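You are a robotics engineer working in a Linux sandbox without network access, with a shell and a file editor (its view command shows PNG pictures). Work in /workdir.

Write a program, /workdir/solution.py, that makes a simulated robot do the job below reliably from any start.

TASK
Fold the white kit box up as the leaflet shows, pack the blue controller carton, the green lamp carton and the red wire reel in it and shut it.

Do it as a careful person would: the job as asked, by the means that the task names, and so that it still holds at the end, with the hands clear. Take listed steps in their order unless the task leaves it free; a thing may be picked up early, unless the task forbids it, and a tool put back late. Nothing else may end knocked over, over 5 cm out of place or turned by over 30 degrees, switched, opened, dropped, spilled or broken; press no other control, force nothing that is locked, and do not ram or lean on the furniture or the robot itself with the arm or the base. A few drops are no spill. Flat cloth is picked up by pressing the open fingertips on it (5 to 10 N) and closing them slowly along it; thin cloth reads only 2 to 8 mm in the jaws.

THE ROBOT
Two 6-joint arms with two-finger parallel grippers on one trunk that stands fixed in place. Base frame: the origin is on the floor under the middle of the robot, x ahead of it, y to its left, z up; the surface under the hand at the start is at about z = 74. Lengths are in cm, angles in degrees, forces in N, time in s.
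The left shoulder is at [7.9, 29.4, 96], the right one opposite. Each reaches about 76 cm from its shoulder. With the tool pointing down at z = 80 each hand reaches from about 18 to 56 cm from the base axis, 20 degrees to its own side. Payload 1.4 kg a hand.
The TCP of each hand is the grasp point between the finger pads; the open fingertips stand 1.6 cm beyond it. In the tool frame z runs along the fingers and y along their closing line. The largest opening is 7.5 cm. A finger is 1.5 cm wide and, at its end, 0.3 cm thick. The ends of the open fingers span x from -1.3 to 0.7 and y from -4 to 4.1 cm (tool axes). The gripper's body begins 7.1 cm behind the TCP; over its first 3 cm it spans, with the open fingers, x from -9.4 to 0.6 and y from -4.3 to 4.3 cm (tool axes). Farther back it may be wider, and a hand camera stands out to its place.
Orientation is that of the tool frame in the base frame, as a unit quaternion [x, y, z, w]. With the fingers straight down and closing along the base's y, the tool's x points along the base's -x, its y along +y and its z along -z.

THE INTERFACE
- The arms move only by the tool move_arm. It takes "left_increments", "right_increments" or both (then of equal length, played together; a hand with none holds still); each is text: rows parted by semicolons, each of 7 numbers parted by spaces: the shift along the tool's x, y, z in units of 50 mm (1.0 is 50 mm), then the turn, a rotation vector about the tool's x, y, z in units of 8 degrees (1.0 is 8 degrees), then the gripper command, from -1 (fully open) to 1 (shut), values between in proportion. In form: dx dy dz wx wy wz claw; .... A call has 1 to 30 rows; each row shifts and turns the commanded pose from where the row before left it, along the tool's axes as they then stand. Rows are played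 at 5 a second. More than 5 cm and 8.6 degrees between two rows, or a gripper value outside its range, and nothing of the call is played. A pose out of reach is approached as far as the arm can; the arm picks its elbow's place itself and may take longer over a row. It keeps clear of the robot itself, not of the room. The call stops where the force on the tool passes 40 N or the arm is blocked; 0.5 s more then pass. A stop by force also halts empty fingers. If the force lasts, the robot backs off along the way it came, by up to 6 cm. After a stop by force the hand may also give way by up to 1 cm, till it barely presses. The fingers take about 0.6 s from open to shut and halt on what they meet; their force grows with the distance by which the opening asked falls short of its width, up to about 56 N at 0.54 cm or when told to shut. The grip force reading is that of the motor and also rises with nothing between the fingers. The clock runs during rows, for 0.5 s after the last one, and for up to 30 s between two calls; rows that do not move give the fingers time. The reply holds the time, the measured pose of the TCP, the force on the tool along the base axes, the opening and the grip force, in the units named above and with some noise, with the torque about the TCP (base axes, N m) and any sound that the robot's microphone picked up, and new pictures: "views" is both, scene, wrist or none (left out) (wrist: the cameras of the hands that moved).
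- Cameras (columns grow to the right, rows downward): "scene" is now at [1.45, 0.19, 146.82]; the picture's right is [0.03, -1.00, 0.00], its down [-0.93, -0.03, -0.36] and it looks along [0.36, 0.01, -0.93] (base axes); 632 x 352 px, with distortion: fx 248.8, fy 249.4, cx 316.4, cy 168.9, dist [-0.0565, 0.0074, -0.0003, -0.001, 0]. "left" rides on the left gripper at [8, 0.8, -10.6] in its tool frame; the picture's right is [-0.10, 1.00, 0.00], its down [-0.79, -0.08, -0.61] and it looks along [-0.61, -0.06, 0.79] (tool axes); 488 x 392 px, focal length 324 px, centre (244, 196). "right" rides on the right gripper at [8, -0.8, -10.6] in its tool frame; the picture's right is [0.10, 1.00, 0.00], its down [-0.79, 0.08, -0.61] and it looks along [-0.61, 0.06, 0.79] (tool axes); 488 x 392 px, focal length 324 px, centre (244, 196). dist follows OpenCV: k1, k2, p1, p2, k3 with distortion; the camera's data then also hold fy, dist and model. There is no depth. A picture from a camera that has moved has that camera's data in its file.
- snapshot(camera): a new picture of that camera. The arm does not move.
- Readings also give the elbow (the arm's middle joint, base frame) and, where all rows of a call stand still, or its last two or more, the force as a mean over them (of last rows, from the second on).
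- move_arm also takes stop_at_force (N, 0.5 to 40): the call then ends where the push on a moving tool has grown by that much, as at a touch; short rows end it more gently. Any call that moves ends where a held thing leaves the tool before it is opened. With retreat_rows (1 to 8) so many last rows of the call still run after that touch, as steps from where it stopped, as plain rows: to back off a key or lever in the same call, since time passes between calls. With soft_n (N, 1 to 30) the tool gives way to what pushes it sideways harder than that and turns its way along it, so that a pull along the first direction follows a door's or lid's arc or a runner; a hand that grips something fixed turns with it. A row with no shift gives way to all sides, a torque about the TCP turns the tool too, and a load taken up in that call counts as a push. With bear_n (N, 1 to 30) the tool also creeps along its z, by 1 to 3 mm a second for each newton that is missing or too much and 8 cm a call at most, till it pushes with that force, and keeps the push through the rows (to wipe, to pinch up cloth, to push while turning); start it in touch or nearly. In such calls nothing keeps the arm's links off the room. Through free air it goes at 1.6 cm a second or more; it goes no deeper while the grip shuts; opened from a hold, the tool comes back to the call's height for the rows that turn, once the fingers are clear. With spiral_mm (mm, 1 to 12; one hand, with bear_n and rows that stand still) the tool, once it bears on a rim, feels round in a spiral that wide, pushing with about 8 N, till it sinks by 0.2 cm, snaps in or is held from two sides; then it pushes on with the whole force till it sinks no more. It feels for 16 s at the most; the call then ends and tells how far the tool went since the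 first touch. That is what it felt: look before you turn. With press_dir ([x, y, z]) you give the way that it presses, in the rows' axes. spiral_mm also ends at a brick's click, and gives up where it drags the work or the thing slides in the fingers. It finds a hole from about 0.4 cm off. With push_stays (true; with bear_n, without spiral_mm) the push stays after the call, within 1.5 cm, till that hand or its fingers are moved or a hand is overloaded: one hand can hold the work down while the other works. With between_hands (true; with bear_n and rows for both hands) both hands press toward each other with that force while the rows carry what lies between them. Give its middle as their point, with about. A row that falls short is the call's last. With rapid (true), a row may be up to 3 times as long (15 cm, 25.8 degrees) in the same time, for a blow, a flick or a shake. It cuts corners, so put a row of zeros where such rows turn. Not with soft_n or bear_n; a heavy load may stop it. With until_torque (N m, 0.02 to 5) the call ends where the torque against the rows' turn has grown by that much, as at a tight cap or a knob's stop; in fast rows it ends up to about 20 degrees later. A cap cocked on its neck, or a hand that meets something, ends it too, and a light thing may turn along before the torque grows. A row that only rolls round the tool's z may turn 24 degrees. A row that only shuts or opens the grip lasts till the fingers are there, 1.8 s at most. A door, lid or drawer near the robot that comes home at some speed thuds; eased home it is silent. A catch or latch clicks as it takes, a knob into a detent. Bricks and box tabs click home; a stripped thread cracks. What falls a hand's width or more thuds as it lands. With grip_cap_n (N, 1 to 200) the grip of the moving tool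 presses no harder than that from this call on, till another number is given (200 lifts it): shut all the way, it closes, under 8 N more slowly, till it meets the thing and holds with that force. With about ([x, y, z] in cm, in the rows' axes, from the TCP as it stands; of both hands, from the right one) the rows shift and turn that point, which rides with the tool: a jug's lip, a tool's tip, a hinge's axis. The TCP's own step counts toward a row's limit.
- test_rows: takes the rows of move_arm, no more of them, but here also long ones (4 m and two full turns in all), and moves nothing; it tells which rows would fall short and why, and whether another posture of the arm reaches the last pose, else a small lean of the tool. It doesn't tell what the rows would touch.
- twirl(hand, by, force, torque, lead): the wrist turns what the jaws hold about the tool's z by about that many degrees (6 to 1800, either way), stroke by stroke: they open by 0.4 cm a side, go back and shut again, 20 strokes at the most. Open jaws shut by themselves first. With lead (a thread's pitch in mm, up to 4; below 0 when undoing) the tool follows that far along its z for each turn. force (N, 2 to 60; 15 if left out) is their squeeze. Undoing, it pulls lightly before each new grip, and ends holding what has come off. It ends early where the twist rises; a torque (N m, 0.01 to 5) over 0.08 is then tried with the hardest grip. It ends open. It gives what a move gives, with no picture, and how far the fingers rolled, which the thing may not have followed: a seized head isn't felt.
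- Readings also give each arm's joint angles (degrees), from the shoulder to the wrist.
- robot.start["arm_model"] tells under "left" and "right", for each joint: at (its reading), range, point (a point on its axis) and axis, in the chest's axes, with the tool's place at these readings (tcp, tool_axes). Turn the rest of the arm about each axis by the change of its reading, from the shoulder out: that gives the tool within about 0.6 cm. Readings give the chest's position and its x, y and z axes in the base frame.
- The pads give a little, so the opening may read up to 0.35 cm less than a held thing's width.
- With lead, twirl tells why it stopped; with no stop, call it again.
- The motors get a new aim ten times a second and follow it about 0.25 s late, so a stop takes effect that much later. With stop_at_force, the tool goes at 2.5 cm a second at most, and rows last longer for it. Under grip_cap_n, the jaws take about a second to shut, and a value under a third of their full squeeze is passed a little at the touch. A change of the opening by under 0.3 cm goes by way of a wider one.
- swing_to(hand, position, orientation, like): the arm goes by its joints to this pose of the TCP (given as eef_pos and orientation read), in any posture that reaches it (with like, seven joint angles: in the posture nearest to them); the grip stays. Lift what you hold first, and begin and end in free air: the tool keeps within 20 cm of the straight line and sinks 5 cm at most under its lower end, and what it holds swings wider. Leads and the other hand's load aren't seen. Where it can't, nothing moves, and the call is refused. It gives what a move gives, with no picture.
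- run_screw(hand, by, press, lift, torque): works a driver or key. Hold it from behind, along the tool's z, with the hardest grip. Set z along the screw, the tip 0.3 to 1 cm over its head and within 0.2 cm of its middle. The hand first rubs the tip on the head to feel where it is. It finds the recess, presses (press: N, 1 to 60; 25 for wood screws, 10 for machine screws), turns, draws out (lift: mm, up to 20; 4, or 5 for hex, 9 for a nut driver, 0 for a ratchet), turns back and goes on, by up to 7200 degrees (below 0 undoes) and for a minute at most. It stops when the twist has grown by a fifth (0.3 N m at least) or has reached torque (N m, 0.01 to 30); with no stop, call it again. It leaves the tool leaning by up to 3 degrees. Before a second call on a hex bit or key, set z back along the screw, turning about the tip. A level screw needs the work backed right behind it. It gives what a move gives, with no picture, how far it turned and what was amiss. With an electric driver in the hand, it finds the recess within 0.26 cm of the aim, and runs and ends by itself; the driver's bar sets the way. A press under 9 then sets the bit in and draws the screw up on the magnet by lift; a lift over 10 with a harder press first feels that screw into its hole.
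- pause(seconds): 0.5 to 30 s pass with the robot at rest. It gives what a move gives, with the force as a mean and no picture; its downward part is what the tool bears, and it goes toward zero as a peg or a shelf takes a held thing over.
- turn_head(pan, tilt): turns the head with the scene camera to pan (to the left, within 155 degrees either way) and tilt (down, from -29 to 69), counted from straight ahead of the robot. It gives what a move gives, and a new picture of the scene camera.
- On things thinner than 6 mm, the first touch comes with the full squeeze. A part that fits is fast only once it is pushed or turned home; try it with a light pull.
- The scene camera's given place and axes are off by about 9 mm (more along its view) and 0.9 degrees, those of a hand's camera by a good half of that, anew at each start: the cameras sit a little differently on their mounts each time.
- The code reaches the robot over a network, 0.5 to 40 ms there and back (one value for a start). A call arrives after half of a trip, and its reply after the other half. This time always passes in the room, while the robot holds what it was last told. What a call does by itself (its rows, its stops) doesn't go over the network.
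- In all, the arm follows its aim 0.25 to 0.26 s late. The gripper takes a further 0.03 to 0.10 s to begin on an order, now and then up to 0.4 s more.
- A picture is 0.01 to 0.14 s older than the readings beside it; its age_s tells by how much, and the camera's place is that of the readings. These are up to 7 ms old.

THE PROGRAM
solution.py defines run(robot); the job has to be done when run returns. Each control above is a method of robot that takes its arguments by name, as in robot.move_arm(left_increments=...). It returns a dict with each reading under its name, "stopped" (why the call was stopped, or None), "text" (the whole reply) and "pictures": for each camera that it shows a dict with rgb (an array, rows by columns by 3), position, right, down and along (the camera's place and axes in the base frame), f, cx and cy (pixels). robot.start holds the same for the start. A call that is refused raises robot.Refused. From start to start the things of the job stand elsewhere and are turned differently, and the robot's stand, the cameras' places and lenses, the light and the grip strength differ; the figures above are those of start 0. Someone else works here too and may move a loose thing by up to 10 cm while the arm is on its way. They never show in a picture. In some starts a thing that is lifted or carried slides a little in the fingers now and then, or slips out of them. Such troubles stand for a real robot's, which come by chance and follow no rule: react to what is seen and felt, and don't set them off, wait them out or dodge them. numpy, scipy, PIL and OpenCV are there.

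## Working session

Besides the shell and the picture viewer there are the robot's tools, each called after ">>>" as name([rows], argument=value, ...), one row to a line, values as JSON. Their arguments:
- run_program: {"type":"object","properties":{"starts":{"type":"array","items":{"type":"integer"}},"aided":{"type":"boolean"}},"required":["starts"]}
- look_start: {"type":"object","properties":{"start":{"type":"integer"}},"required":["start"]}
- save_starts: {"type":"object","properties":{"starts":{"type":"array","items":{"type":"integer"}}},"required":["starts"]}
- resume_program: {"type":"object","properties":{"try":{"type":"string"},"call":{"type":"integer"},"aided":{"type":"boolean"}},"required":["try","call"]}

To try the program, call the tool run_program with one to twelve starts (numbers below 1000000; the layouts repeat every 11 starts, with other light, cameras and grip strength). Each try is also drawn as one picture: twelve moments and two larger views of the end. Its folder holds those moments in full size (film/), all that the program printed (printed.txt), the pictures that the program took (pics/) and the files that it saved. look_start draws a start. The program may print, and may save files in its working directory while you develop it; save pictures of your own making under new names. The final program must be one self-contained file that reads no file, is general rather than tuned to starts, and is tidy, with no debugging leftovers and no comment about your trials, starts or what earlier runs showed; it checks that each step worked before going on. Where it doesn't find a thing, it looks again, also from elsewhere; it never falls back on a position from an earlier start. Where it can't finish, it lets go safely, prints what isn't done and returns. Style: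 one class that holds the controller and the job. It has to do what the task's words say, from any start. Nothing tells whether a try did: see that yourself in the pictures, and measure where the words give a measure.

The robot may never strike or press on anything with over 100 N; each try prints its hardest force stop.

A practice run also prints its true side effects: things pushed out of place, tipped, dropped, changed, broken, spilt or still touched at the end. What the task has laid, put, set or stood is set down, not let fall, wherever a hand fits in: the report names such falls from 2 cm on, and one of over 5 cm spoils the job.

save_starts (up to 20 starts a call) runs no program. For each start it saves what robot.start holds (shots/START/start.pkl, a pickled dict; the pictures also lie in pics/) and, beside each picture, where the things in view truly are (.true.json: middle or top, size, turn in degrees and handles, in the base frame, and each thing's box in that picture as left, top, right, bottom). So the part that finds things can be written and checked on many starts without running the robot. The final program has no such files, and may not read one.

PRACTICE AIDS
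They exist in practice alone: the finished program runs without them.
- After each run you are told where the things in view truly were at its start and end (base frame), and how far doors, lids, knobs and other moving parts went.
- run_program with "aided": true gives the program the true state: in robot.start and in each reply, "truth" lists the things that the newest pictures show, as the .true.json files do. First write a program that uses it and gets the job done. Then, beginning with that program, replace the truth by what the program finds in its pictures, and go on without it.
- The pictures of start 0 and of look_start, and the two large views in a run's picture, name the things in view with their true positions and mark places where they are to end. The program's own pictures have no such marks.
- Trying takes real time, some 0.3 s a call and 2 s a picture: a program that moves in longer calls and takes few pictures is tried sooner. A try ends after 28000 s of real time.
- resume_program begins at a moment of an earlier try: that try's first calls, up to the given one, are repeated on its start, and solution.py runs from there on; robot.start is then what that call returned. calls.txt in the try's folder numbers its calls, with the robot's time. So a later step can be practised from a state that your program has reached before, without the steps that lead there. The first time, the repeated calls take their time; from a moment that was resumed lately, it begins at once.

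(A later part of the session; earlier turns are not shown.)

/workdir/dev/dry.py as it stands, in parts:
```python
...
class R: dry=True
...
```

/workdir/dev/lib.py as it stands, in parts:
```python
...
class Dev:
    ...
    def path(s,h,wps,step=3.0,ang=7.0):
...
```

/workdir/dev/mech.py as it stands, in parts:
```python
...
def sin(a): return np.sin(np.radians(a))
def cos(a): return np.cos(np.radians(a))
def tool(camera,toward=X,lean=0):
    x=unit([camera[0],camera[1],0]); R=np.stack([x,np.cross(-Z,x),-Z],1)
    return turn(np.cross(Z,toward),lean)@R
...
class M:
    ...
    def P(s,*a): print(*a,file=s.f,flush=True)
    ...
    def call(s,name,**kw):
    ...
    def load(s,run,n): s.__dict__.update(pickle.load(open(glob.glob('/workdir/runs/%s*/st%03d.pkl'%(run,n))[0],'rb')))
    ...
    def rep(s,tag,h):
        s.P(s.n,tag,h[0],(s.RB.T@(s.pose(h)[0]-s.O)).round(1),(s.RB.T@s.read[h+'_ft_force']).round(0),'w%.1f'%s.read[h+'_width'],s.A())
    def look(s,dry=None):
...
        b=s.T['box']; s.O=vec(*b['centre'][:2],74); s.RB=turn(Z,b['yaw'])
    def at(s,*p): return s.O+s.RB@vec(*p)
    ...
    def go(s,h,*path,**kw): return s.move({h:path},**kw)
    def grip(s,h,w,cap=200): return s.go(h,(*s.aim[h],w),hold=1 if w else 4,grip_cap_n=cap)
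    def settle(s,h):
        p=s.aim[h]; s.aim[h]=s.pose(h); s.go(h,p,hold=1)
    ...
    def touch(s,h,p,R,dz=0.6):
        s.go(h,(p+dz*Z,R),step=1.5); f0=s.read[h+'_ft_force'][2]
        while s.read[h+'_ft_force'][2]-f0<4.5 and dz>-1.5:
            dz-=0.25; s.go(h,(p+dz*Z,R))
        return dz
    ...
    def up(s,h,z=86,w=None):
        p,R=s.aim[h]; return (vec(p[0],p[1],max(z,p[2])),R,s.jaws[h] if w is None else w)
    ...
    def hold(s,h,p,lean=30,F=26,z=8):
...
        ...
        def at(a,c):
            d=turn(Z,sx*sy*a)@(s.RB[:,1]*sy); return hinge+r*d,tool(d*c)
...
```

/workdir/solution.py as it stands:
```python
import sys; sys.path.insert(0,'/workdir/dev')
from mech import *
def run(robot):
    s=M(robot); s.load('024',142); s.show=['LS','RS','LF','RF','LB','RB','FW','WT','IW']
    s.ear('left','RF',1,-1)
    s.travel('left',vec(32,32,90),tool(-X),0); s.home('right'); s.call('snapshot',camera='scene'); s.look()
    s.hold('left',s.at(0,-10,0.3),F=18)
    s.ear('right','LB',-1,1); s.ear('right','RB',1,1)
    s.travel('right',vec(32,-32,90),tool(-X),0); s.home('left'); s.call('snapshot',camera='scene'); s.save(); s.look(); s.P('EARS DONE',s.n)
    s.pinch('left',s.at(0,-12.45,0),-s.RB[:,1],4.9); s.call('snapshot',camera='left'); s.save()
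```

```bash
cd /workdir; cat dev/mech.py; cat dev/dry.py; cat dev/sheet.py
```

```text
"""experiment controller: mechanics with truth"""
import numpy as np, pickle, glob
from scipy.spatial.transform import Rotation
np.set_printoptions(precision=2,suppress=True,linewidth=200)
HANDS=('left','right'); SIGN={'left':1,'right':-1}; OTHER={'left':'right','right':'left'}
X,Y,Z=np.eye(3); JOINTS=[0,1,3,4,5,6]; STIFF=np.array([300,210,210,15,15.5,10.5]); TIP=1.6
SHORT={'left side':'LS','right side':'RS','left front ear':'LF','left back ear':'LB','right front ear':'RF','right back ear':'RB','front wall':'FW','wall top':'WT','inner wall':'IW','back wall':'BW','lid':'LID','left lid wing':'LW','right lid wing':'RW','lid flap':'FL'}
def vec(*a): return np.array(a,float)
def unit(v): return np.asarray(v,float)/np.linalg.norm(v)
def turn(axis,deg):
    a=unit(axis);t=np.radians(deg);K=np.array([[0,-a[2],a[1]],[a[2],0,-a[0]],[-a[1],a[0],0]])
    return np.eye(3)+np.sin(t)*K+(1-np.cos(t))*K@K
def rotvec(R): return np.degrees(Rotation.from_matrix(R).as_rotvec())
def from_rotvec(w): return Rotation.from_rotvec(np.radians(w)).as_matrix()
def sin(a): return np.sin(np.radians(a))
def cos(a): return np.cos(np.radians(a))
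def tool(camera,toward=X,lean=0):
    x=unit([camera[0],camera[1],0]); R=np.stack([x,np.cross(-Z,x),-Z],1)
    return turn(np.cross(Z,toward),lean)@R
class Trouble(Exception): pass
class M:
    def __init__(s,robot):
        s.robot=robot; s.f=open('log.txt','a'); s.n=0; s.T={}; s.read={}; s.model={}
        s.note(robot.start)
        for h in HANDS:
            m=robot.start['arm_model'][h]; ax=np.array(m['axis'])[JOINTS]; c=vec(0,0,96)
            s.model[h]=dict(at=np.array(m['at'])[JOINTS],range=np.array(m['range'])[JOINTS],point=np.array(m['point'])[JOINTS]+c,axis=ax/np.linalg.norm(ax,axis=1)[:,None],tcp=m['tcp']+c,axes=Rotation.from_matrix(np.array(m['tool_axes']).T).as_matrix())
        s.aim={h:s.pose(h) for h in HANDS}; s.jaws={h:7.5 for h in HANDS}; s.q={h:np.array(s.read[h+'_joint angles'])[JOINTS] for h in HANDS}
        s.O=np.zeros(3); s.RB=np.eye(3)
    def P(s,*a): print(*a,file=s.f,flush=True)
    def note(s,r):
        s.read.update({k:v for k,v in r.items() if k not in('pictures','truth','arm_model')})
        if r.get('truth'):
            s.cur={}
            for t in r['truth']:
                k=t['name'].replace('white kit box ','').replace('white kit box','box'); k=SHORT.get(k,k.split()[0]); s.T[k]=t; s.cur[k]=t
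        if r.get('pictures'): pickle.dump(r,open('r%03d.pkl'%s.n,'wb'))
    def call(s,name,**kw):
        if (getattr(s.robot,'dry',False) is True):
            s.n+=1
            for h in HANDS:
                p,R=s.aim[h]; s.read[h+'_eef_pos']=p-TIP*R[:,2]; s.read[h+'_orientation']=Rotation.from_matrix(R).as_quat()
                s.read[h+'_ft_force']=vec(0,0,26*(p[2]<74.45)); s.read[h+'_width']=s.jaws[h] or 5
            return {'stopped':None}
        r=getattr(s.robot,name)(**kw); s.n+=1; s.note(r)
        for l in r['text'].split('\n'):
            if name!='snapshot' and not any(l.startswith(k) for k in ('clock','left_','right_','chest','head pan','left joints','right joints','stops so far')): s.P('   !',s.n,l[:170])
        return r
    def save(s): pickle.dump({k:v for k,v in s.__dict__.items() if k not in('robot','f')},open('st%03d.pkl'%s.n,'wb'))
    def load(s,run,n): s.__dict__.update(pickle.load(open(glob.glob('/workdir/runs/%s*/st%03d.pkl'%(run,n))[0],'rb')))
    def A(s):
        b=s.T['box']
        return 'box %.1f %.1f %.1f y%d t%d '%(*b['centre'],b['yaw'],b['tilt'])+' '.join('%s=%.0f'%(k,s.cur[k]['now']) for k in SHORT.values() if k in s.cur and abs(s.cur[k]['now'])>1.5 and (not getattr(s,'show',None) or k in s.show))
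    def rep(s,tag,h):
        s.P(s.n,tag,h[0],(s.RB.T@(s.pose(h)[0]-s.O)).round(1),(s.RB.T@s.read[h+'_ft_force']).round(0),'w%.1f'%s.read[h+'_width'],s.A())
    def look(s,dry=None):
        if dry and (getattr(s.robot,'dry',False) is True): s.T['box']=dict(centre=[*dry[:2],74.1],yaw=dry[2],tilt=0)
        b=s.T['box']; s.O=vec(*b['centre'][:2],74); s.RB=turn(Z,b['yaw'])
    def at(s,*p): return s.O+s.RB@vec(*p)
    def pose(s,h):
        R=Rotation.from_quat(s.read[h+'_orientation']).as_matrix(); return np.array(s.read[h+'_eef_pos'])+TIP*R[:,2],R
    def forward(s,h,q):
        m=s.model[h]; R=np.eye(3); t=np.zeros(3); P=[]; A=[]
        for pt,ax,a in zip(m['point'],m['axis'],q-m['at']):
            P.append(R@pt+t); A.append(R@ax); Ri=turn(ax,a); t=t+R@(pt-Ri@pt); R=R@Ri
        Rt=R@m['axes']; tip=R@m['tcp']+t+TIP*Rt[:,2]
        return tip,Rt,np.vstack([np.cross(A,tip-np.array(P)).T,np.array(A).T])
    def inverse(s,h,p,R,q):
        W=vec(1,1,1,20,20,20); lo,hi=s.model[h]['range'].T
        for _ in range(60):
            pc,Rc,J=s.forward(h,q); e=np.r_[p-pc,np.radians(rotvec(R@Rc.T))]*W
            if np.linalg.norm(e)<0.01: return q
            J=J*W[:,None]; d=np.degrees(np.linalg.solve(J.T@J+0.5*np.eye(6),J.T@e))
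            q=np.clip(q+d*min(1,20/abs(d).max()),lo+1,hi-1)
        return q if np.linalg.norm(e)<0.1 else None
    def rows(s,h,path,step,ang):
        rows=[]; p,R=s.aim[h]; q=s.q[h]; w=s.jaws[h]
        for p1,R1,*rest in path:
            if rest: w=rest[0]
            wv=rotvec(R.T@R1); n=int(max(1,np.ceil(np.linalg.norm(p1-p)/step),np.ceil(np.linalg.norm(wv)/ang)))
            a=p-TIP*R[:,2]; Ra=R
            for k in range(1,n+1):
                Rb=R@from_rotvec(wv*k/n); pb=p+(p1-p)*k/n; b=pb-TIP*Rb[:,2]
                q1=s.inverse(h,pb,Rb,q)
                if q1 is None: raise Trouble('%s cannot reach %s z=%s from %s'%(h,pb,Rb[:,2],q))
                q=q1; rows.append([*(Ra.T@(b-a)/5),*(wv/n/8),1-w/3.75]); a,Ra=b,Rb
            p,R=p1,R1
        return rows,(p,R),q,w
    def move(s,paths,step=3.5,ang=8,hold=0,**kw):
        plans={h:s.rows(h,p,step,ang) for h,p in paths.items()}; n=max(len(p[0]) for p in plans.values())+hold
        for h,(rows,aim,q,w) in plans.items():
            rows+=[[0]*6+[1-w/3.75]]*(n-len(rows)); s.aim[h],s.q[h],s.jaws[h]=aim,q,w
        for i in range(0,n,30):
            r=s.call('move_arm',**{h+'_increments':';'.join(' '.join('%.5f'%v for v in row) for row in p[0][i:i+30]) for h,p in plans.items()},**kw)
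            if r['stopped']:
                for h in HANDS: s.aim[h]=s.pose(h)
                break
        s.save(); return not r['stopped']
    def go(s,h,*path,**kw): return s.move({h:path},**kw)
    def grip(s,h,w,cap=200): return s.go(h,(*s.aim[h],w),hold=1 if w else 4,grip_cap_n=cap)
    def settle(s,h):
        p=s.aim[h]; s.aim[h]=s.pose(h); s.go(h,p,hold=1)
    def loaded(s,h,p,R,F,at=None):
        q=s.inverse(h,p,R,s.q[h])
        if q is None: raise Trouble('%s cannot press at %s z=%s'%(h,p,R[:,2]))
        J=s.forward(h,q)[2]; arm=np.zeros(3) if at is None else at-p
        tau=J.T@np.r_[F/100,np.cross(arm/100,F)]
        return s.forward(h,q+np.degrees(tau/STIFF))[:2]
    def touch(s,h,p,R,dz=0.6):
        s.go(h,(p+dz*Z,R),step=1.5); f0=s.read[h+'_ft_force'][2]
        while s.read[h+'_ft_force'][2]-f0<4.5 and dz>-1.5:
            dz-=0.25; s.go(h,(p+dz*Z,R))
        return dz
    def press(s,h,p,R,F,at=None):
        dz=s.touch(h,p,R)
        ff=0; dz+=0.1
        for _ in range(4):
            miss=F-s.read[h+'_ft_force'][2]
            if abs(miss)<2.5 or (getattr(s.robot,'dry',False) is True): break
            ff+=0.65*miss; s.go(h,s.loaded(h,p+dz*Z,R,-ff*Z,at),step=0.4)
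        return dz,ff
    def up(s,h,z=86,w=None):
        p,R=s.aim[h]; return (vec(p[0],p[1],max(z,p[2])),R,s.jaws[h] if w is None else w)
    def home(s,*hands,z=86):
        s.move({h:[s.up(h,z),(vec(32,SIGN[h]*32,90),tool(-X))] for h in hands})
    # ---- job
    def carry_item(s,h,name,to,yaw=None):
        t=s.T[name]; c=vec(*t['centre'][:2],74); cam=turn(Z,t['yaw'])@X if name!='red' else -X
        out=unit(vec(c[0]-6,c[1]-30*SIGN[h],0)); d=np.hypot(c[0]-6,c[1]-30*SIGN[h])
        if cam@out>0: cam=-cam
        R=tool(cam,-out,max(0,(d-46.5)*2.2))
        s.go(h,(c+6*Z,R,7.5),(c+0.5*Z,R)); s.go(h,(c+0.5*Z,R,0),hold=5,grip_cap_n=12)
        s.go(h,(c+1.3*Z,R),(vec(*to,75.3),R),(vec(*to,74.5),R),step=2.5); s.go(h,(vec(*to,74.5),R,7.5),hold=2); s.go(h,s.up(h,82))
    def drag(s,h,to):
        s.look(); R=tool(-X,Y*SIGN[h],15); p=s.at(0,0,0.3)
        s.go(h,(p+5*Z,R,0)); dz,ff=s.press(h,p,R,10); d=vec(*to,74)-s.O
        for k in np.linspace(0,1,int(np.linalg.norm(d)/4)+2)[1:]:
            s.go(h,s.loaded(h,p+dz*Z+k*d,R,-ff*Z+6*unit(d)),step=1)
        s.go(h,(s.pose(h)[0]+4*Z,R)); s.rep('drag',h)
    def pinch(s,h,hinge,u,L,cap=17,top=35,F=27):
        v=np.cross(Z,u); cam=-v if v[0]>0 else v; T=lambda a:tool(cam,u,a)
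        w=L+1.5; inner=hinge-0.7*u+0.3*Z
        def mid(a,w,inner): R=T(a); return inner+w/2*R[:,1]*np.sign(R[:,1]@u),R
        s.go(h,(mid(4,w,inner)[0]+8*Z,T(0),w),(mid(4,w,inner)[0]+1.5*Z,T(4)),hold=2); s.settle(h)
        dz,ff=s.press(h,*mid(4,w,inner),F,inner); s.rep('press',h)
        inner=inner+dz*Z
        s.go(h,(*s.loaded(h,*mid(4,L+0.6,inner),-ff*Z,inner),0),hold=6,grip_cap_n=cap); s.rep('pinch',h)
        ok=True
        for a in np.linspace(4,-top,10)[1:]:
            w=s.read[h+'_width']; inner=hinge-max(0,w+0.15-L)*u+(0.3+dz)*Z
            ok=s.go(h,s.loaded(h,*mid(a,w,inner),-ff*Z,inner),ang=1.5) and s.read[h+'_width']>L-1.5
            if not ok: break
        s.call('pause',seconds=2); s.rep('rolled',h)
        inner=hinge-0.4*u+(1.2+dz)*Z
        s.go(h,(*mid(a,L+1.5,inner),L+1.5),hold=2,step=0.7); s.go(h,(hinge+L/2*u+6*Z,T(0))); s.rep('free',h)
        return ok
    def hold(s,h,p,lean=30,F=26,z=8):
        R=tool(-X,Y*SIGN[h],lean); s.go(h,(p+z*Z-z*0.3*R[:,2],R,0),grip_cap_n=200); s.go(h,(p+1.5*Z,R),hold=2); s.settle(h); s.press(h,p,R,F); s.rep('hold',h)
    def fold(s,h,hinge,u,L,peak,r=3.4,first=True):
        v=np.cross(Z,u); cam=-v if v[0]>0 else v
        def arc(a,r=r): return hinge+r*cos(a)*u+(0.15+r*sin(a))*Z,tool(cam,u,np.interp(a,[0,40,70,130,180],[42,38,25,10,10]))
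        out=hinge+(L+2)*u
        s.go(h,(out+6*Z,arc(0)[1])); s.grip(h,0); s.go(h,(out+1.2*Z,arc(0)[1]),hold=2); s.settle(h); dz=s.touch(h,out+0.2*Z,arc(0)[1],0.9); s.P('dz',dz,s.pose(h)[0][2]-74)
        s.go(h,(out+(dz+0.75)*Z,arc(0)[1]),(hinge+(L-0.9)*u+(dz+0.75)*Z,arc(0)[1]),step=0.7); s.rep('under',h); hinge=hinge+(dz+0.4)*Z
        s.go(h,arc(20,L-1.1),arc(35,(L-1.1+r)/2),*[arc(a) for a in np.linspace(50,peak,8)],step=0.7,ang=4); s.rep('peak',h); s.call('pause',seconds=3); s.rep('peak',h)
        s.go(h,*[arc(a) for a in np.linspace(peak,70,6)],(hinge+3*u+4*Z,arc(70)[1]),(hinge+3*u+9*Z,arc(70)[1]),step=0.9,ang=5); s.rep('rest',h)
    def span(s,h,poses):
        q=s.model[h]['at']*0+[0,40,80,45,90,0]; n=0
        for p,R in poses:
            if n==0:
                az=np.degrees(np.arctan2(p[1]-30*SIGN[h],p[0]-6)); q[0]=-az*SIGN[h]; q[5]=SIGN[h]*((np.degrees(np.arctan2(R[1,0],R[0,0]))-az)%360-180)
                if abs(q[5])>125: return 0
            q=s.inverse(h,p,R,q)
            if q is None or abs(q[5])>112: break
            n+=1
        return n
    def travel(s,h,p,R,w,z=86):
        """over the top, rolling by way of the wrist's middle"""
        p0,R0=s.aim[h]; mid=(p0+p)/2; mid[2]=z; a,b=vec(*p0[:2],max(z,p0[2])),vec(*p[:2],z)
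        def roll(p,R): return (np.degrees(np.arctan2(R[1,0],R[0,0])-np.arctan2(p[1]-30*SIGN[h],p[0]-6)))%360
        r=(roll(p0,R0)+roll(p,R))/2+np.degrees(np.arctan2(mid[1]-30*SIGN[h],mid[0]-6))
        s.go(h,(a,R0),(mid,tool((cos(r),sin(r))),w),(b,R),(p,R),hold=2)
    def carry(s,to,yaw):
        O,y0=s.O,np.degrees(np.arctan2(s.RB[1,0],s.RB[0,0])); dy=(yaw-y0+180)%360-180; best=None
        for h in HANDS:
            for sx in (-1,1):
                for y in (0,-3,3,-4.5,4.5):
                    for c in (-1,1):
                        path=[(O+(vec(*to,74)-O)*k+turn(Z,y0+dy*k)@vec(sx*8.65,y,2.7),tool(turn(Z,y0+dy*k)@Y*c)) for k in np.linspace(0,1,11)]
                        n=s.span(h,[(path[0][0]+8*Z,path[0][1])]+path+[(path[-1][0]+8*Z,path[-1][1])])
                        if best is None or n>best[0]: best=n,h,path,sx,y,c
        n,h,path=best[:3]; s.P('carry',n,h,best[3:]); path=path[:n-1]
        s.travel(h,path[0][0]+4*Z,path[0][1],4,z=84); s.settle(h); s.go(h,path[0]); s.grip(h,0,20)
        s.go(h,*path,step=1.5,ang=5,hold=2); s.grip(h,3); s.go(h,s.up(h,83)); s.rep('carried',h); return h
    def ear(s,h,name,sx,sy,peak=138,r=3.3,deep=2.2):
        hinge=s.at(sx*8.65,sy*6.3,5.1-deep); a0=s.T[name]['now']
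        def at(a,c):
            d=turn(Z,sx*sy*a)@(s.RB[:,1]*sy); return hinge+r*d,tool(d*c)
        for _ in range(3):
            angles=np.linspace(a0,peak,18)
            n,c=max((s.span(h,[at(a,c) for a in angles]),c) for c in (1,-1)); top=angles[n-1]
            p,R=at(a0,c); s.travel(h,p+3.5*Z,R,3.5,z=82); s.settle(h); s.go(h,(p,R)); s.grip(h,0,15); s.rep('ear %d'%c,h)
            s.go(h,*[at(a,c) for a in angles[:n]],ang=8); s.call('pause',seconds=1.5); s.rep('peak %d'%top,h)
            a0=0.667*(top-18)
            s.go(h,*[at(a,c) for a in np.linspace(top,a0,5)],ang=8); s.grip(h,2.2); s.go(h,s.up(h,82)); s.rep('rest',h)
            if top==peak: break

import sys,os,pickle,runpy
os.makedirs('/workdir/tmp/dry',exist_ok=True); os.chdir('/workdir/tmp/dry'); open('log.txt','w')
class R: dry=True
r=R(); r.start=pickle.load(open('/workdir/runs/019_start0/r000.pkl','rb'))
try: runpy.run_path('/workdir/solution.py')['run'](r); print('dry ok')
except Exception as e:
    import traceback; print(''.join(l for l in traceback.format_exc().splitlines(True) if 'line' in l and 'runpy' not in l)[-500:],e)
import sys,glob,cv2,numpy as np,os
# usage: sheet.py pattern cols scale [flip] ; latest run unless RUN env
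run=os.environ.get('RUN') or sorted(glob.glob('/workdir/runs/*'))[-1]
if not run.startswith('/'): run=glob.glob('/workdir/runs/'+run+'*')[0]
fs=[]
for pat in sys.argv[1].split(','): fs+=sorted(glob.glob(run+'/'+pat))
cols=int(sys.argv[2]); sc=float(sys.argv[3]); opt=sys.argv[4:] 
ims=[]
for f in fs:
    im=cv2.imread(f)
    if 'flip' in opt and 'scene' not in f: im=im[::-1,::-1].copy()
    for o in opt:
        if o.startswith('crop=') and ('scene' in f or 'film' in f): a=list(map(int,o[5:].split(','))); im=im[a[1]:a[3],a[0]:a[2]]
        if o.startswith('g='): im=(255*(im/255.)**float(o[2:])).astype(np.uint8)
    s=sc
    if ims and 'scene' in f: s=ims[0].shape[0]/im.shape[0]
    im=cv2.resize(im,None,fx=s,fy=s,interpolation=cv2.INTER_CUBIC)
    cv2.putText(im,os.path.basename(f)[:-4],(3,14),0,0.5,(0,255,255),1); ims.append(im)
H=max(i.shape[0] for i in ims);W=max(i.shape[1] for i in ims)
out=np.zeros((H*((len(ims)+cols-1)//cols),W*cols,3),np.uint8)
for k,im in enumerate(ims): out[k//cols*H:k//cols*H+im.shape[0],k%cols*W:k%cols*W+im.shape[1]]=im
cv2.imwrite('/workdir/tmp/a.png',out)
```

```bash
cd /workdir; ls runs/025_start0 | head -30; ls runs/025_start0/pics runs/025_start0/film; tail -30 runs/025_start0/log.txt; RUN=025 python dev/sheet.py 'pics/*.png' 2 1.2
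```

```text
calls.txt
film
film.png
log.txt
pics
printed.txt
r163.pkl
r202.pkl
r224.pkl
solution.py
st143.pkl
st144.pkl
st145.pkl
st146.pkl
st147.pkl
st149.pkl
st150.pkl
st151.pkl
st152.pkl
st153.pkl
st154.pkl
st155.pkl
st156.pkl
st158.pkl
st159.pkl
st160.pkl
st161.pkl
st162.pkl
st164.pkl
st165.pkl
runs/025_start0/film:
00_177s.png
01_193s.png
02_215s.png
03_226s.png
04_241s.png
05_273s.png
06_280s.png
07_310s.png
08_327s.png
09_347s.png
10_379s.png
11_389s.png

runs/025_start0/pics:
201_scene.json
201_scene.png
244_scene.json
244_scene.png
267_left.json
267_left.png
146 ear 1 l [ 9.4 -9.6  2.8] [1. 2. 1.] w0.3 box 37.6 3.6 74.2 y-176 t0 RS=88 RF=-12 RB=-10
148 peak 68 l [ 5.6 -7.6  2.8] [0. 2. 1.] w0.3 box 37.6 3.6 74.1 y-176 t0 RS=89 RF=65 RB=-10
151 rest l [ 6.5 -8.7  7.7] [-1.  1. -1.] w2.3 box 37.6 3.6 74.1 y-176 t0 RS=83 LB=-35 RF=34 RB=-10
155 ear -1 l [ 7.  -9.4  2.8] [ 2. -2.  0.] w0.3 box 37.6 3.6 74.2 y-176 t1 RS=90 RF=31 RB=-10
157 peak 138 l [ 6.2 -3.8  2.9] [ 2. -2.  2.] w0.3 box 37.6 3.6 74.4 y-176 t2 RS=90 LF=75 RF=134 RB=-10
160 rest l [ 4.9 -6.5  7.6] [ 0.  0. -2.] w2.1 box 37.6 3.6 74.2 y-176 t0 RS=82 LF=75 RF=74 RB=-10
171 hold l [  0.1 -10.1   0.4] [-2. -5. 18.] w0.0 box 37.6 3.6 74.1 y-176 t0 LS=88 RS=82 LF=75 LB=-35 RB=-10
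175 ear 1 r [-10.7   8.9   2.7] [ 4.  3. -1.] w0.2 box 37.5 3.6 74.2 y-177 t0 LS=88 RS=82 LF=75 LB=-37 RB=-10
178 peak 138 r [-6.2  3.7  2.8] [-2. -3.  0.] w0.3 box 37.5 3.5 74.1 y-177 t0 LS=86 RS=82 LF=75 LB=131 RB=-10
181 rest r [-5.9  6.6  7.5] [-0. -0. -2.] w2.3 box 37.5 3.4 74.1 y-177 t0 LS=86 RS=82 LF=75 LB=72 RB=-10
185 ear 1 r [9.4 9.7 2.9] [-0. -1.  1.] w0.3 box 37.6 3.4 74.2 y-177 t0 LS=86 RS=92 LF=75 LB=72 RB=-8
187 peak 68 r [5.1 7.3 2.9] [2. 1. 2.] w0.3 box 37.6 3.4 74.1 y-177 t0 LS=86 RS=91 LF=75 LB=72 RB=70
190 rest r [6.5 8.7 7.5] [-0.  1. -2.] w2.3 box 37.6 3.4 74.2 y-177 t0 LS=86 RS=83 LF=75 LB=72 RB=36
194 ear -1 r [6.6 9.1 3. ] [ 3.  1. -0.] w0.2 box 37.4 3.3 74.3 y-177 t1 LS=86 RS=91 LF=75 LB=72 RB=35
196 peak 138 r [6.1 3.2 2.8] [-2. -2. -0.] w0.2 box 37.7 3.1 74.1 y-176 t0 LS=86 RS=89 LF=75 LB=72 RB=137
199 rest r [5.  6.7 7.6] [-0.  0. -1.] w2.3 box 37.7 3.1 74.1 y-176 t0 LS=86 RS=83 LF=75 LB=72 RB=75
EARS DONE 202
210 press l [  0.4 -15.1  -0.1] [-1.  1. 26.] w6.4 box 37.7 3.2 74.1 y-176 t0 LS=86 RS=83 LF=75 LB=72 RB=75
211 pinch l [  0.3 -14.8  -0.1] [-2. -5. 26.] w5.5 box 37.7 3.4 74.2 y-176 t0 LS=86 RS=83 LF=75 LB=72 RB=75
221 rolled l [  0.4 -14.8   1.8] [ 1.  0. 25.] w4.0 box 37.7 3.4 74.2 y-176 t0 LS=91 RS=83 LF=76 LB=72 RB=75 WT=6 IW=36
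223 free l [  0.3 -15.4   5.7] [-3.  2. -0.] w6.4 box 38.1 2.9 74.1 y-176 t0 LS=89 RS=83 LF=75 LB=72 RB=75 IW=14
```

View /workdir/tmp/a.png

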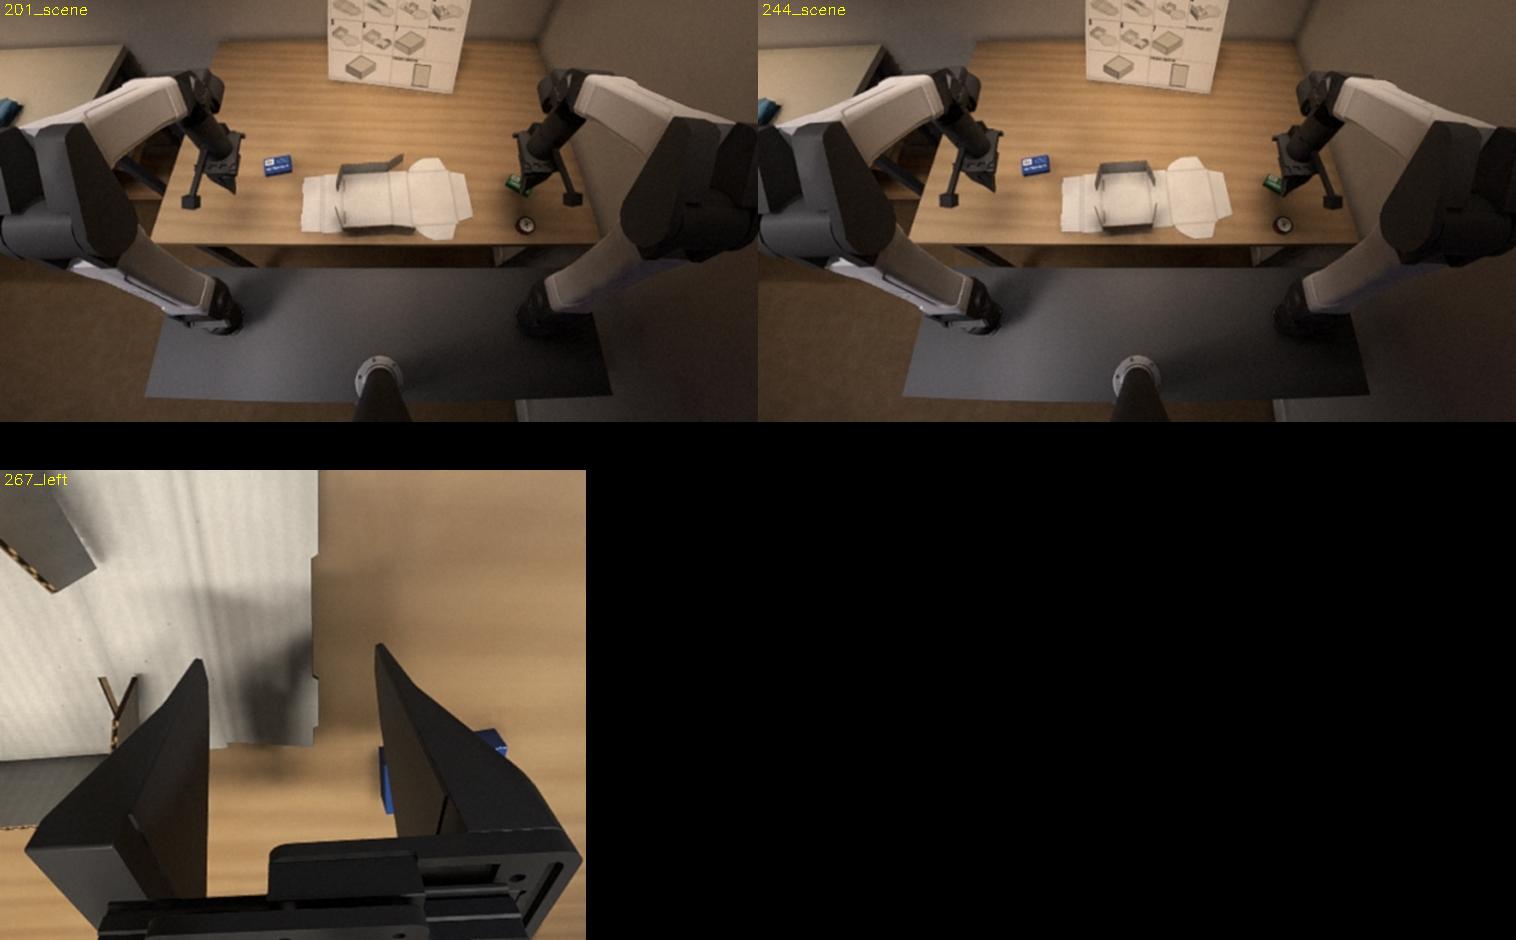

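```bash
cd /workdir; cat >> dev/mech.py <<'E'
    def front(s,h):
        u=-s.RB[:,1]; hinge=s.at(0,-6.65,0); v=np.cross(Z,u); cam=-v if v[0]>0 else v; L=10.65
        def dirn(a): return cos(a)*u+sin(a)*Z
        def arc(a,r): return hinge+0.15*Z+r*dirn(a),tool(cam,u,np.interp(a,[0,40,70,100],[42,38,25,15]))
        out=hinge+(L+2)*u
        s.go(h,(out+6*Z,arc(0,0)[1])); s.grip(h,0); s.go(h,(out+1.2*Z,arc(0,0)[1]),hold=2); s.settle(h); dz=s.touch(h,out+0.2*Z,arc(0,0)[1],0.9); s.P('dz',dz,s.pose(h)[0][2]-74)
        s.go(h,(out+(dz+0.75)*Z,arc(0,0)[1]),(hinge+(L-1.1)*u+(dz+0.75)*Z,arc(0,0)[1]),step=0.7); s.rep('under',h)
        for A in ([10,20],[30,40],[50,60],[70,80],[90,100]):
            s.go(h,*[arc(a,np.interp(a,[0,30,100],[9.5,9,8.8])) for a in A],step=0.7,ang=4); s.rep('up %d'%A[-1],h)
    def roll(s,h):
        u=-s.RB[:,1]; hinge=s.at(0,-6.65,0); v=np.cross(Z,u); cam=-v if v[0]>0 else v
        def dirn(a): return cos(a)*u+sin(a)*Z
        def pose(t,w=None):
            r=np.interp(t,[30,90,180],[3.1,3.6,3.9]); inner=hinge+5.25*Z+0.7*dirn(90+t/2)+r*dirn(90+t)+0.15*dirn(t)
            lean=np.interp(t,[90,150],[15,0]); R=tool(cam,u,lean)
            if w is None: w=((hinge-inner)@u+0.15)/cos(lean)
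            return inner+w/2*R[:,1]*np.sign(R[:,1]@u),R,w
        s.go(h,pose(35,0),step=0.7)
        s.go(h,*[pose(35,w) for w in np.arange(0.5,6.1,0.5)],hold=1); s.rep('open',h)
        s.go(h,*[pose(t,6) for t in (50,65,80,90)],step=0.6); s.rep('90',h)
        s.go(h,pose(100,5.5),pose(110,5),step=0.6); s.rep('110',h)
        for T in ([120,130],[140,150],[158,166],[173,180]):
            s.go(h,*[pose(t) for t in T],step=0.6,grip_cap_n=30); s.rep('%d'%T[-1],h)
        s.call('snapshot',camera='left'); s.call('snapshot',camera='right')
        s.grip(h,0,30); s.rep('shut',h); s.grip(h,2.5); s.rep('open',h); s.go(h,s.up(h,83),views='both'); s.rep('up',h)
E
cat > solution.py <<'E'
import sys; sys.path.insert(0,'/workdir/dev')
from mech import *
def run(robot):
    s=M(robot); s.load('025',223); s.n=224; s.show=['LS','RS','LF','RF','FW','WT','IW']; s.look()
    s.hold('right',s.at(0,1.5,0.3),lean=25,F=24)
    s.front('left'); s.roll('left')
E
ls runs/025_start0/st22*; timeout 100 python dev/dry.py
```

```text
runs/025_start0/st220.pkl
runs/025_start0/st222.pkl
runs/025_start0/st223.pkl
runs/025_start0/st224.pkl
dry ok
```

>>> resume_program(try="025_start0", call=224, aided=true)

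```text
start 0: the program ran to its end; ended at 437 s after 36 calls; force stops 0; side effects: kit box is still touched; kit box left back ear is still touched; picture: runs/026_start0/film.png
truly, at the start (base frame, cm): white kit box middle [41.4, 5.3, 74.1], turned -72.0 degrees; blue controller carton middle [48.2, 29.4, 74.9], turned 101.0 degrees; white kit box inside top [41.6, 5.4, 74.3], turned -72.0 degrees; green lamp carton middle [53.8, -11.6, 74.9], turned 55.0 degrees; red wire reel middle [38.1, -16.1, 74.9], turned -119.0 degrees; white kit box left side middle [38.0, 16.0, 74.1], turned to -0.0 degrees (shut 90.0, open 0.0); white kit box left front ear middle [29.2, 13.2, 74.1], turned to -0.0 degrees (shut 90.0, open 0.0); white kit box left back ear middle [46.8, 18.8, 74.1], turned to 0.0 degrees (shut 90.0, open 0.0); white kit box front wall middle [32.6, 2.5, 74.1], turned to -0.0 degrees (shut 90.0, open 0.0); white kit box wall top middle [29.9, 1.7, 74.1], turned to -0.0 degrees (shut 90.0, open 0.0); white kit box back wall middle [50.2, 8.1, 74.1], turned to -0.0 degrees (shut 90.0, open 0.0); white kit box inner wall middle [27.1, 0.8, 74.1], turned to -0.0 degrees (shut 90.0, open 0.0); white kit box left lid wing middle [55.7, 20.4, 74.1], turned to 0.0 degrees (shut 90.0, open 0.0); white kit box lid middle [58.5, 10.7, 74.1], turned to -0.0 degrees (shut 90.0, open 0.0); white kit box right side middle [44.8, -5.4, 74.1], turned to -0.0 degrees (shut 90.0, open 0.0); white kit box right front ear middle [36.0, -8.2, 74.1], turned to -0.0 degrees (shut 90.0, open 0.0)
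truly, at the end (base frame, cm): white kit box middle [38.3, 2.9, 74.1], turned -176.0 degrees; blue controller carton middle [48.2, 29.4, 74.9], turned 101.0 degrees; white kit box inside top [38.3, 2.8, 74.3], turned -176.0 degrees; white kit box inner wall middle [37.7, 11.3, 80.5], turned to 67.7 degrees (shut 90.0, open 0.0); white kit box wall top middle [37.5, 12.9, 78.4], turned to 16.2 degrees (shut 90.0, open 0.0); white kit box back wall middle [39.0, -6.3, 74.1], turned to 0.2 degrees (shut 90.0, open 0.0); white kit box left back ear middle [44.9, -3.9, 76.8], turned to 69.4 degrees (shut 90.0, open 0.0); white kit box right back ear middle [32.6, -4.6, 77.0], turned to 74.9 degrees (shut 90.0, open 0.0); white kit box front wall middle [37.7, 11.2, 76.2], turned to 51.0 degrees (shut 90.0, open 0.0); white kit box left side middle [47.0, 3.6, 76.7], turned to 87.0 degrees (shut 90.0, open 0.0); white kit box left front ear middle [43.6, 9.9, 76.9], turned to 84.9 degrees (shut 90.0, open 0.0); white kit box right side middle [29.3, 2.3, 76.7], turned to 82.7 degrees (shut 90.0, open 0.0); white kit box right front ear middle [31.7, 9.2, 77.1], turned to 81.5 degrees (shut 90.0, open 0.0); white kit box lid middle [39.6, -15.0, 74.2], turned to -0.2 degrees (shut 90.0, open 0.0); white kit box left lid wing middle [49.7, -14.5, 74.2], turned to 0.1 degrees (shut 90.0, open 0.0); white kit box right lid wing middle [29.6, -16.0, 74.2], turned to 0.2 degrees (shut 90.0, open 0.0)
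truly, parts that move: white kit box left side turns from 90 (shut) to 0 (open) degrees: -0 at the start, -0 to 92 on the way, 87 at the end; white kit box left front ear turns from 90 (shut) to 0 (open) degrees: -0 at the start, -0 to 97.5 on the way, 84.9 at the end; white kit box left back ear turns from 90 (shut) to 0 (open) degrees: 0 at the start, -36.6 to 131.2 on the way, 69.4 at the end; white kit box front wall turns from 90 (shut) to 0 (open) degrees: -0 at the start, -0.2 to 90.9 on the way, 51 at the end; white kit box wall top turns from 90 (shut) to 0 (open) degrees: -0 at the start, -0.1 to 30.2 on the way, 16.2 at the end; white kit box back wall turns from 90 (shut) to 0 (open) degrees: -0 at the start, -1.3 to 2.3 on the way, 0.2 at the end; white kit box inner wall turns from 90 (shut) to 0 (open) degrees: -0 at the start, -0 to 118.7 on the way, 67.7 at the end; white kit box left lid wing turns from 90 (shut) to 0 (open) degrees: 0 at the start, 0 to 0.1 on the way, 0.1 at the end
```

```bash
cd /workdir; cat runs/026_start0/log.txt; python dev/sheet.py 'pics/*.png' 2 1.2
```

```text
232 hold r [0.1 1.6 0.2] [ 6.  3. 25.] w0.0 box 38.2 2.9 74.1 y-176 t0 LS=92 RS=83 LF=75 RF=73 IW=14
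dz -0.09999999999999998 0.3172633300706593
242 under l [  0.3 -16.6   0.4] [-1. -5.  0.] w0.0 box 38.2 2.9 74.1 y-176 t0 LS=92 RS=83 LF=75 RF=73 IW=14
243 up 20 l [  0.2 -15.7   2.8] [ 1. -3. -2.] w0.0 box 38.2 2.9 74.1 y-176 t0 LS=91 RS=83 LF=75 RF=73 FW=3 WT=9 IW=28
244 up 40 l [  0.2 -14.    5.4] [ 0. -2. -2.] w0.0 box 38.2 2.9 74.2 y-176 t1 LS=89 RS=83 LF=76 RF=73 FW=14 WT=13 IW=35
245 up 60 l [  0.2 -11.7   7.5] [-0. -3. -1.] w0.0 box 38.2 2.9 74.1 y-176 t0 LS=86 RS=81 LF=81 RF=74 FW=37 WT=12 IW=34
246 up 80 l [ 0.1 -8.4  9. ] [ 3. -4.  2.] w0.0 box 38.2 2.9 74.1 y-176 t0 LS=86 RS=76 LF=86 RF=82 FW=65 WT=8 IW=28
247 up 100 l [ 0.  -5.4  9. ] [ 2. -2.  1.] w0.0 box 38.2 2.9 74.1 y-176 t0 LS=86 RS=76 LF=89 RF=88 FW=86 WT=8 IW=26
249 open l [ 0.3 -7.8  7.8] [-3.  0.  1.] w6.0 box 38.2 2.9 74.1 y-176 t0 LS=86 RS=76 LF=90 RF=92 FW=90 WT=9 IW=29
250 90 l [ 0.4 -6.3  5.8] [-0. -9. 12.] w5.9 box 38.2 2.9 74.1 y-176 t0 LS=87 RS=77 LF=90 RF=91 FW=90 WT=6 IW=76
251 110 l [ 0.4 -5.5  5.2] [-0. -9. 21.] w5.0 box 38.2 2.9 74.1 y-176 t0 LS=87 RS=78 LF=97 RF=92 FW=91 WT=9 IW=85
252 130 l [ 0.6 -5.2  4.7] [-2. -7. 29.] w3.9 box 38.2 2.9 74.1 y-176 t0 LS=87 RS=79 LF=98 RF=91 FW=91 WT=10 IW=92
253 150 l [ 0.8 -5.3  4. ] [-2. -3. 29.] w3.2 box 38.2 2.9 74.1 y-176 t0 LS=87 RS=81 LF=91 RF=90 FW=90 WT=8 IW=105
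254 166 l [ 0.8 -5.5  3.6] [-1. -1. 32.] w3.0 box 38.2 2.9 74.1 y-176 t0 LS=87 RS=82 LF=90 RF=90 FW=90 WT=10 IW=110
255 180 l [ 0.7 -5.7  3.3] [-1. -0. 31.] w2.8 box 38.2 2.9 74.1 y-176 t0 LS=87 RS=83 LF=90 RF=90 FW=90 WT=15 IW=114
258 shut l [ 0.6 -5.7  2.9] [-2. -2. 25.] w2.3 box 38.2 2.9 74.1 y-176 t0 LS=87 RS=85 LF=90 RF=90 FW=90 WT=30 IW=117
   ! 259 left hand out of reach, approached as far as the arm can: row 1 (row 1: the arm can't take that pose from this posture; short by 0.0 cm and 3.0 degrees)
259 open l [ 0.4 -5.6  3.3] [-4.  0.  3.] w2.3 box 38.3 2.9 74.1 y-176 t0 LS=87 RS=87 LF=90 RF=90 FW=89 WT=29 IW=119
260 up l [-0.5 -6.6  8.9] [ 1. -0. -2.] w2.5 box 38.3 2.9 74.1 y-176 t0 LS=87 RS=83 LF=85 FW=51 WT=16 IW=68
```

View /workdir/tmp/a.png

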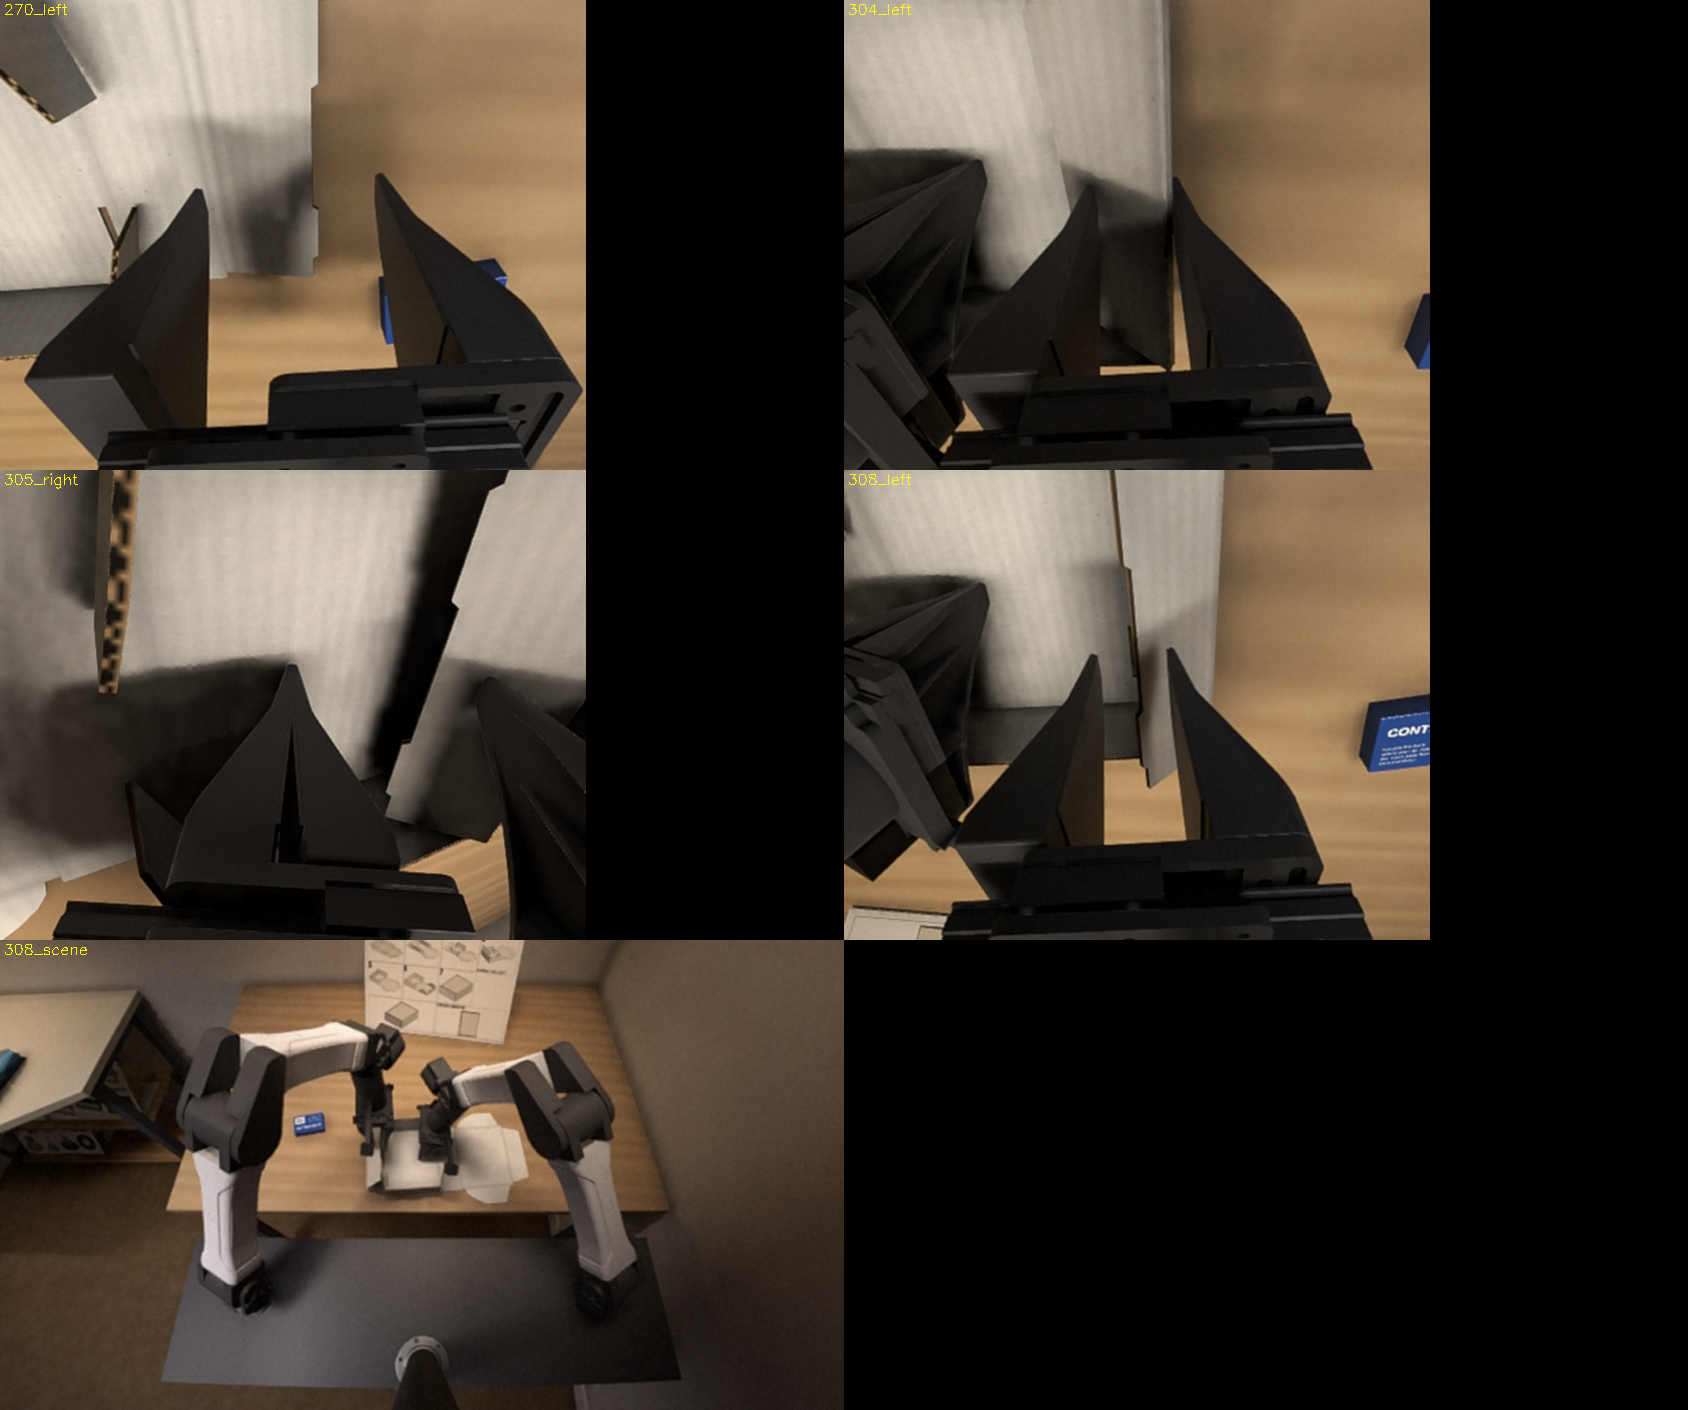

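```bash
cd /workdir; python - <<'E'
import pickle,numpy as np
r=pickle.load(open('runs/019_start0/r000.pkl','rb'))
s=pickle.load(open('runs/025_start0/st224.pkl','rb'))
for k,t in s['T'].items(): print(k,{a:b for a,b in t.items() if a not in('name','box','boxes')})
E
tail -12 runs/026_start0/calls.txt | cut -c1-200
```

```text
box {'centre': [38.1, 2.9, 74.1], 'size': [17.3, 13.3, 0.3], 'yaw': -176.0, 'tilt': 0, 'foot_top_z': [74.0, 74.3]}
blue {'centre': [48.2, 29.4, 74.9], 'size': [7.6, 5.2, 1.8], 'yaw': 101.0, 'tilt': 0, 'foot_top_z': [74.0, 75.8]}
inside {'top': [38.2, 2.7, 74.3], 'size': [14.6, 9.6], 'yaw': -176.0}
green {'centre': [42.0, -39.5, 74.9], 'size': [7.0, 3.8, 1.8], 'yaw': 55.0, 'tilt': 0, 'foot_top_z': [74.0, 75.8]}
red {'centre': [29.9, -38.6, 74.9], 'size': [4.8, 4.8, 1.8], 'yaw': -119.0, 'tilt': 0, 'foot_top_z': [74.0, 75.8]}
LS {'centre': [46.8, 3.5, 76.7], 'moves': 'turns', 'axis': [0.07, -1.0, 0.0], 'pivot': [46.8, 3.5, 74.1], 'now': 89.3, 'shut_open': [90.0, 0.0]}
LF {'centre': [43.5, 10.4, 76.7], 'handles': [[41.2, 10.8, 75.7]], 'moves': 'turns', 'axis': [0.01, 0.0, 1.0], 'pivot': [46.3, 9.8, 76.8], 'now': 75.0, 'shut_open': [90.0, 0.0]}
LB {'centre': [44.6, -3.9, 76.7], 'handles': [[42.6, -4.7, 75.7]], 'moves': 'turns', 'axis': [-0.01, 0.0, -1.0], 'pivot': [47.3, -2.8, 76.8], 'now': 71.9, 'shut_open': [90.0, 0.0]}
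FW {'centre': [37.5, 12.1, 74.2], 'moves': 'turns', 'axis': [1.0, 0.07, 0.0], 'pivot': [37.7, 9.5, 74.1], 'now': 0.1, 'shut_open': [90.0, 0.0]}
WT {'centre': [37.2, 15.0, 74.2], 'moves': 'turns', 'axis': [1.0, 0.07, 0.0], 'pivot': [37.3, 14.6, 74.2], 'now': 0.0, 'shut_open': [90.0, 0.0]}
BW {'centre': [38.8, -6.3, 74.2], 'moves': 'turns', 'axis': [-1.0, -0.07, 0.0], 'pivot': [38.6, -3.7, 74.2], 'now': -0.0, 'shut_open': [90.0, 0.0]}
IW {'centre': [37.0, 17.7, 74.8], 'handles': [[36.9, 19.4, 75.2]], 'moves': 'turns', 'axis': [1.0, 0.07, 0.0], 'pivot': [37.2, 15.3, 74.2], 'now': 14.5, 'shut_open': [90.0, 0.0]}
LW {'centre': [49.2, -14.2, 74.2], 'handles': [[50.9, -15.3, 74.2]], 'moves': 'turns', 'axis': [0.08, -1.0, 0.0], 'pivot': [47.3, -14.1, 74.1], 'now': 0.1, 'shut_open': [90.0, 0.0]}
LID {'centre': [39.5, -15.0, 74.1], 'moves': 'turns', 'axis': [-1.0, -0.07, 0.0], 'pivot': [39.0, -8.9, 74.1], 'now': -0.0, 'shut_open': [90.0, 0.0]}
RS {'centre': [29.2, 2.2, 76.7], 'moves': 'turns', 'axis': [-0.07, 1.0, 0.0], 'pivot': [29.5, 2.2, 74.1], 'now': 83.2, 'shut_open': [90.0, 0.0]}
RF {'centre': [31.5, 9.6, 77.0], 'handles': [[33.6, 10.4, 76.9]], 'moves': 'turns', 'axis': [0.12, 0.01, -0.99], 'pivot': [28.7, 8.5, 76.8], 'now': 73.3, 'shut_open': [90.0, 0.0]}
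RB {'centre': [32.5, -4.6, 77.0], 'handles': [[34.7, -5.0, 76.8]], 'moves': 'turns', 'axis': [-0.12, -0.01, 0.99], 'pivot': [29.7, -4.1, 76.8], 'now': 74.9, 'shut_open': [90.0, 0.0]}
RW {'centre': [29.4, -16.0, 74.2], 'handles': [[27.9, -17.4, 74.2]], 'moves': 'turns', 'axis': [-0.07, 1.0, 0.0], 'pivot': [31.3, -15.6, 74.1], 'now': 0.2, 'shut_open': [90.0, 0.0]}
FL {'centre': [40.1, -23.2, 74.2], 'handles': [[40.2, -24.6, 74.2]], 'moves': 'turns', 'axis': [-1.0, -0.07, 0.0], 'pivot': [39.9, -21.1, 74.1], 'now': 0.0, 'shut_open': [90.0, 0.0]}
249 422.5 s move_arm
250 424.6 s move_arm
251 425.6 s move_arm
252 426.5 s move_arm
253 427.9 s move_arm
254 428.9 s move_arm
255 430.0 s move_arm
256 430.0 s snapshot
257 430.0 s snapshot
258 432.1 s move_arm
259 435.0 s move_arm
260 436.6 s move_arm
```

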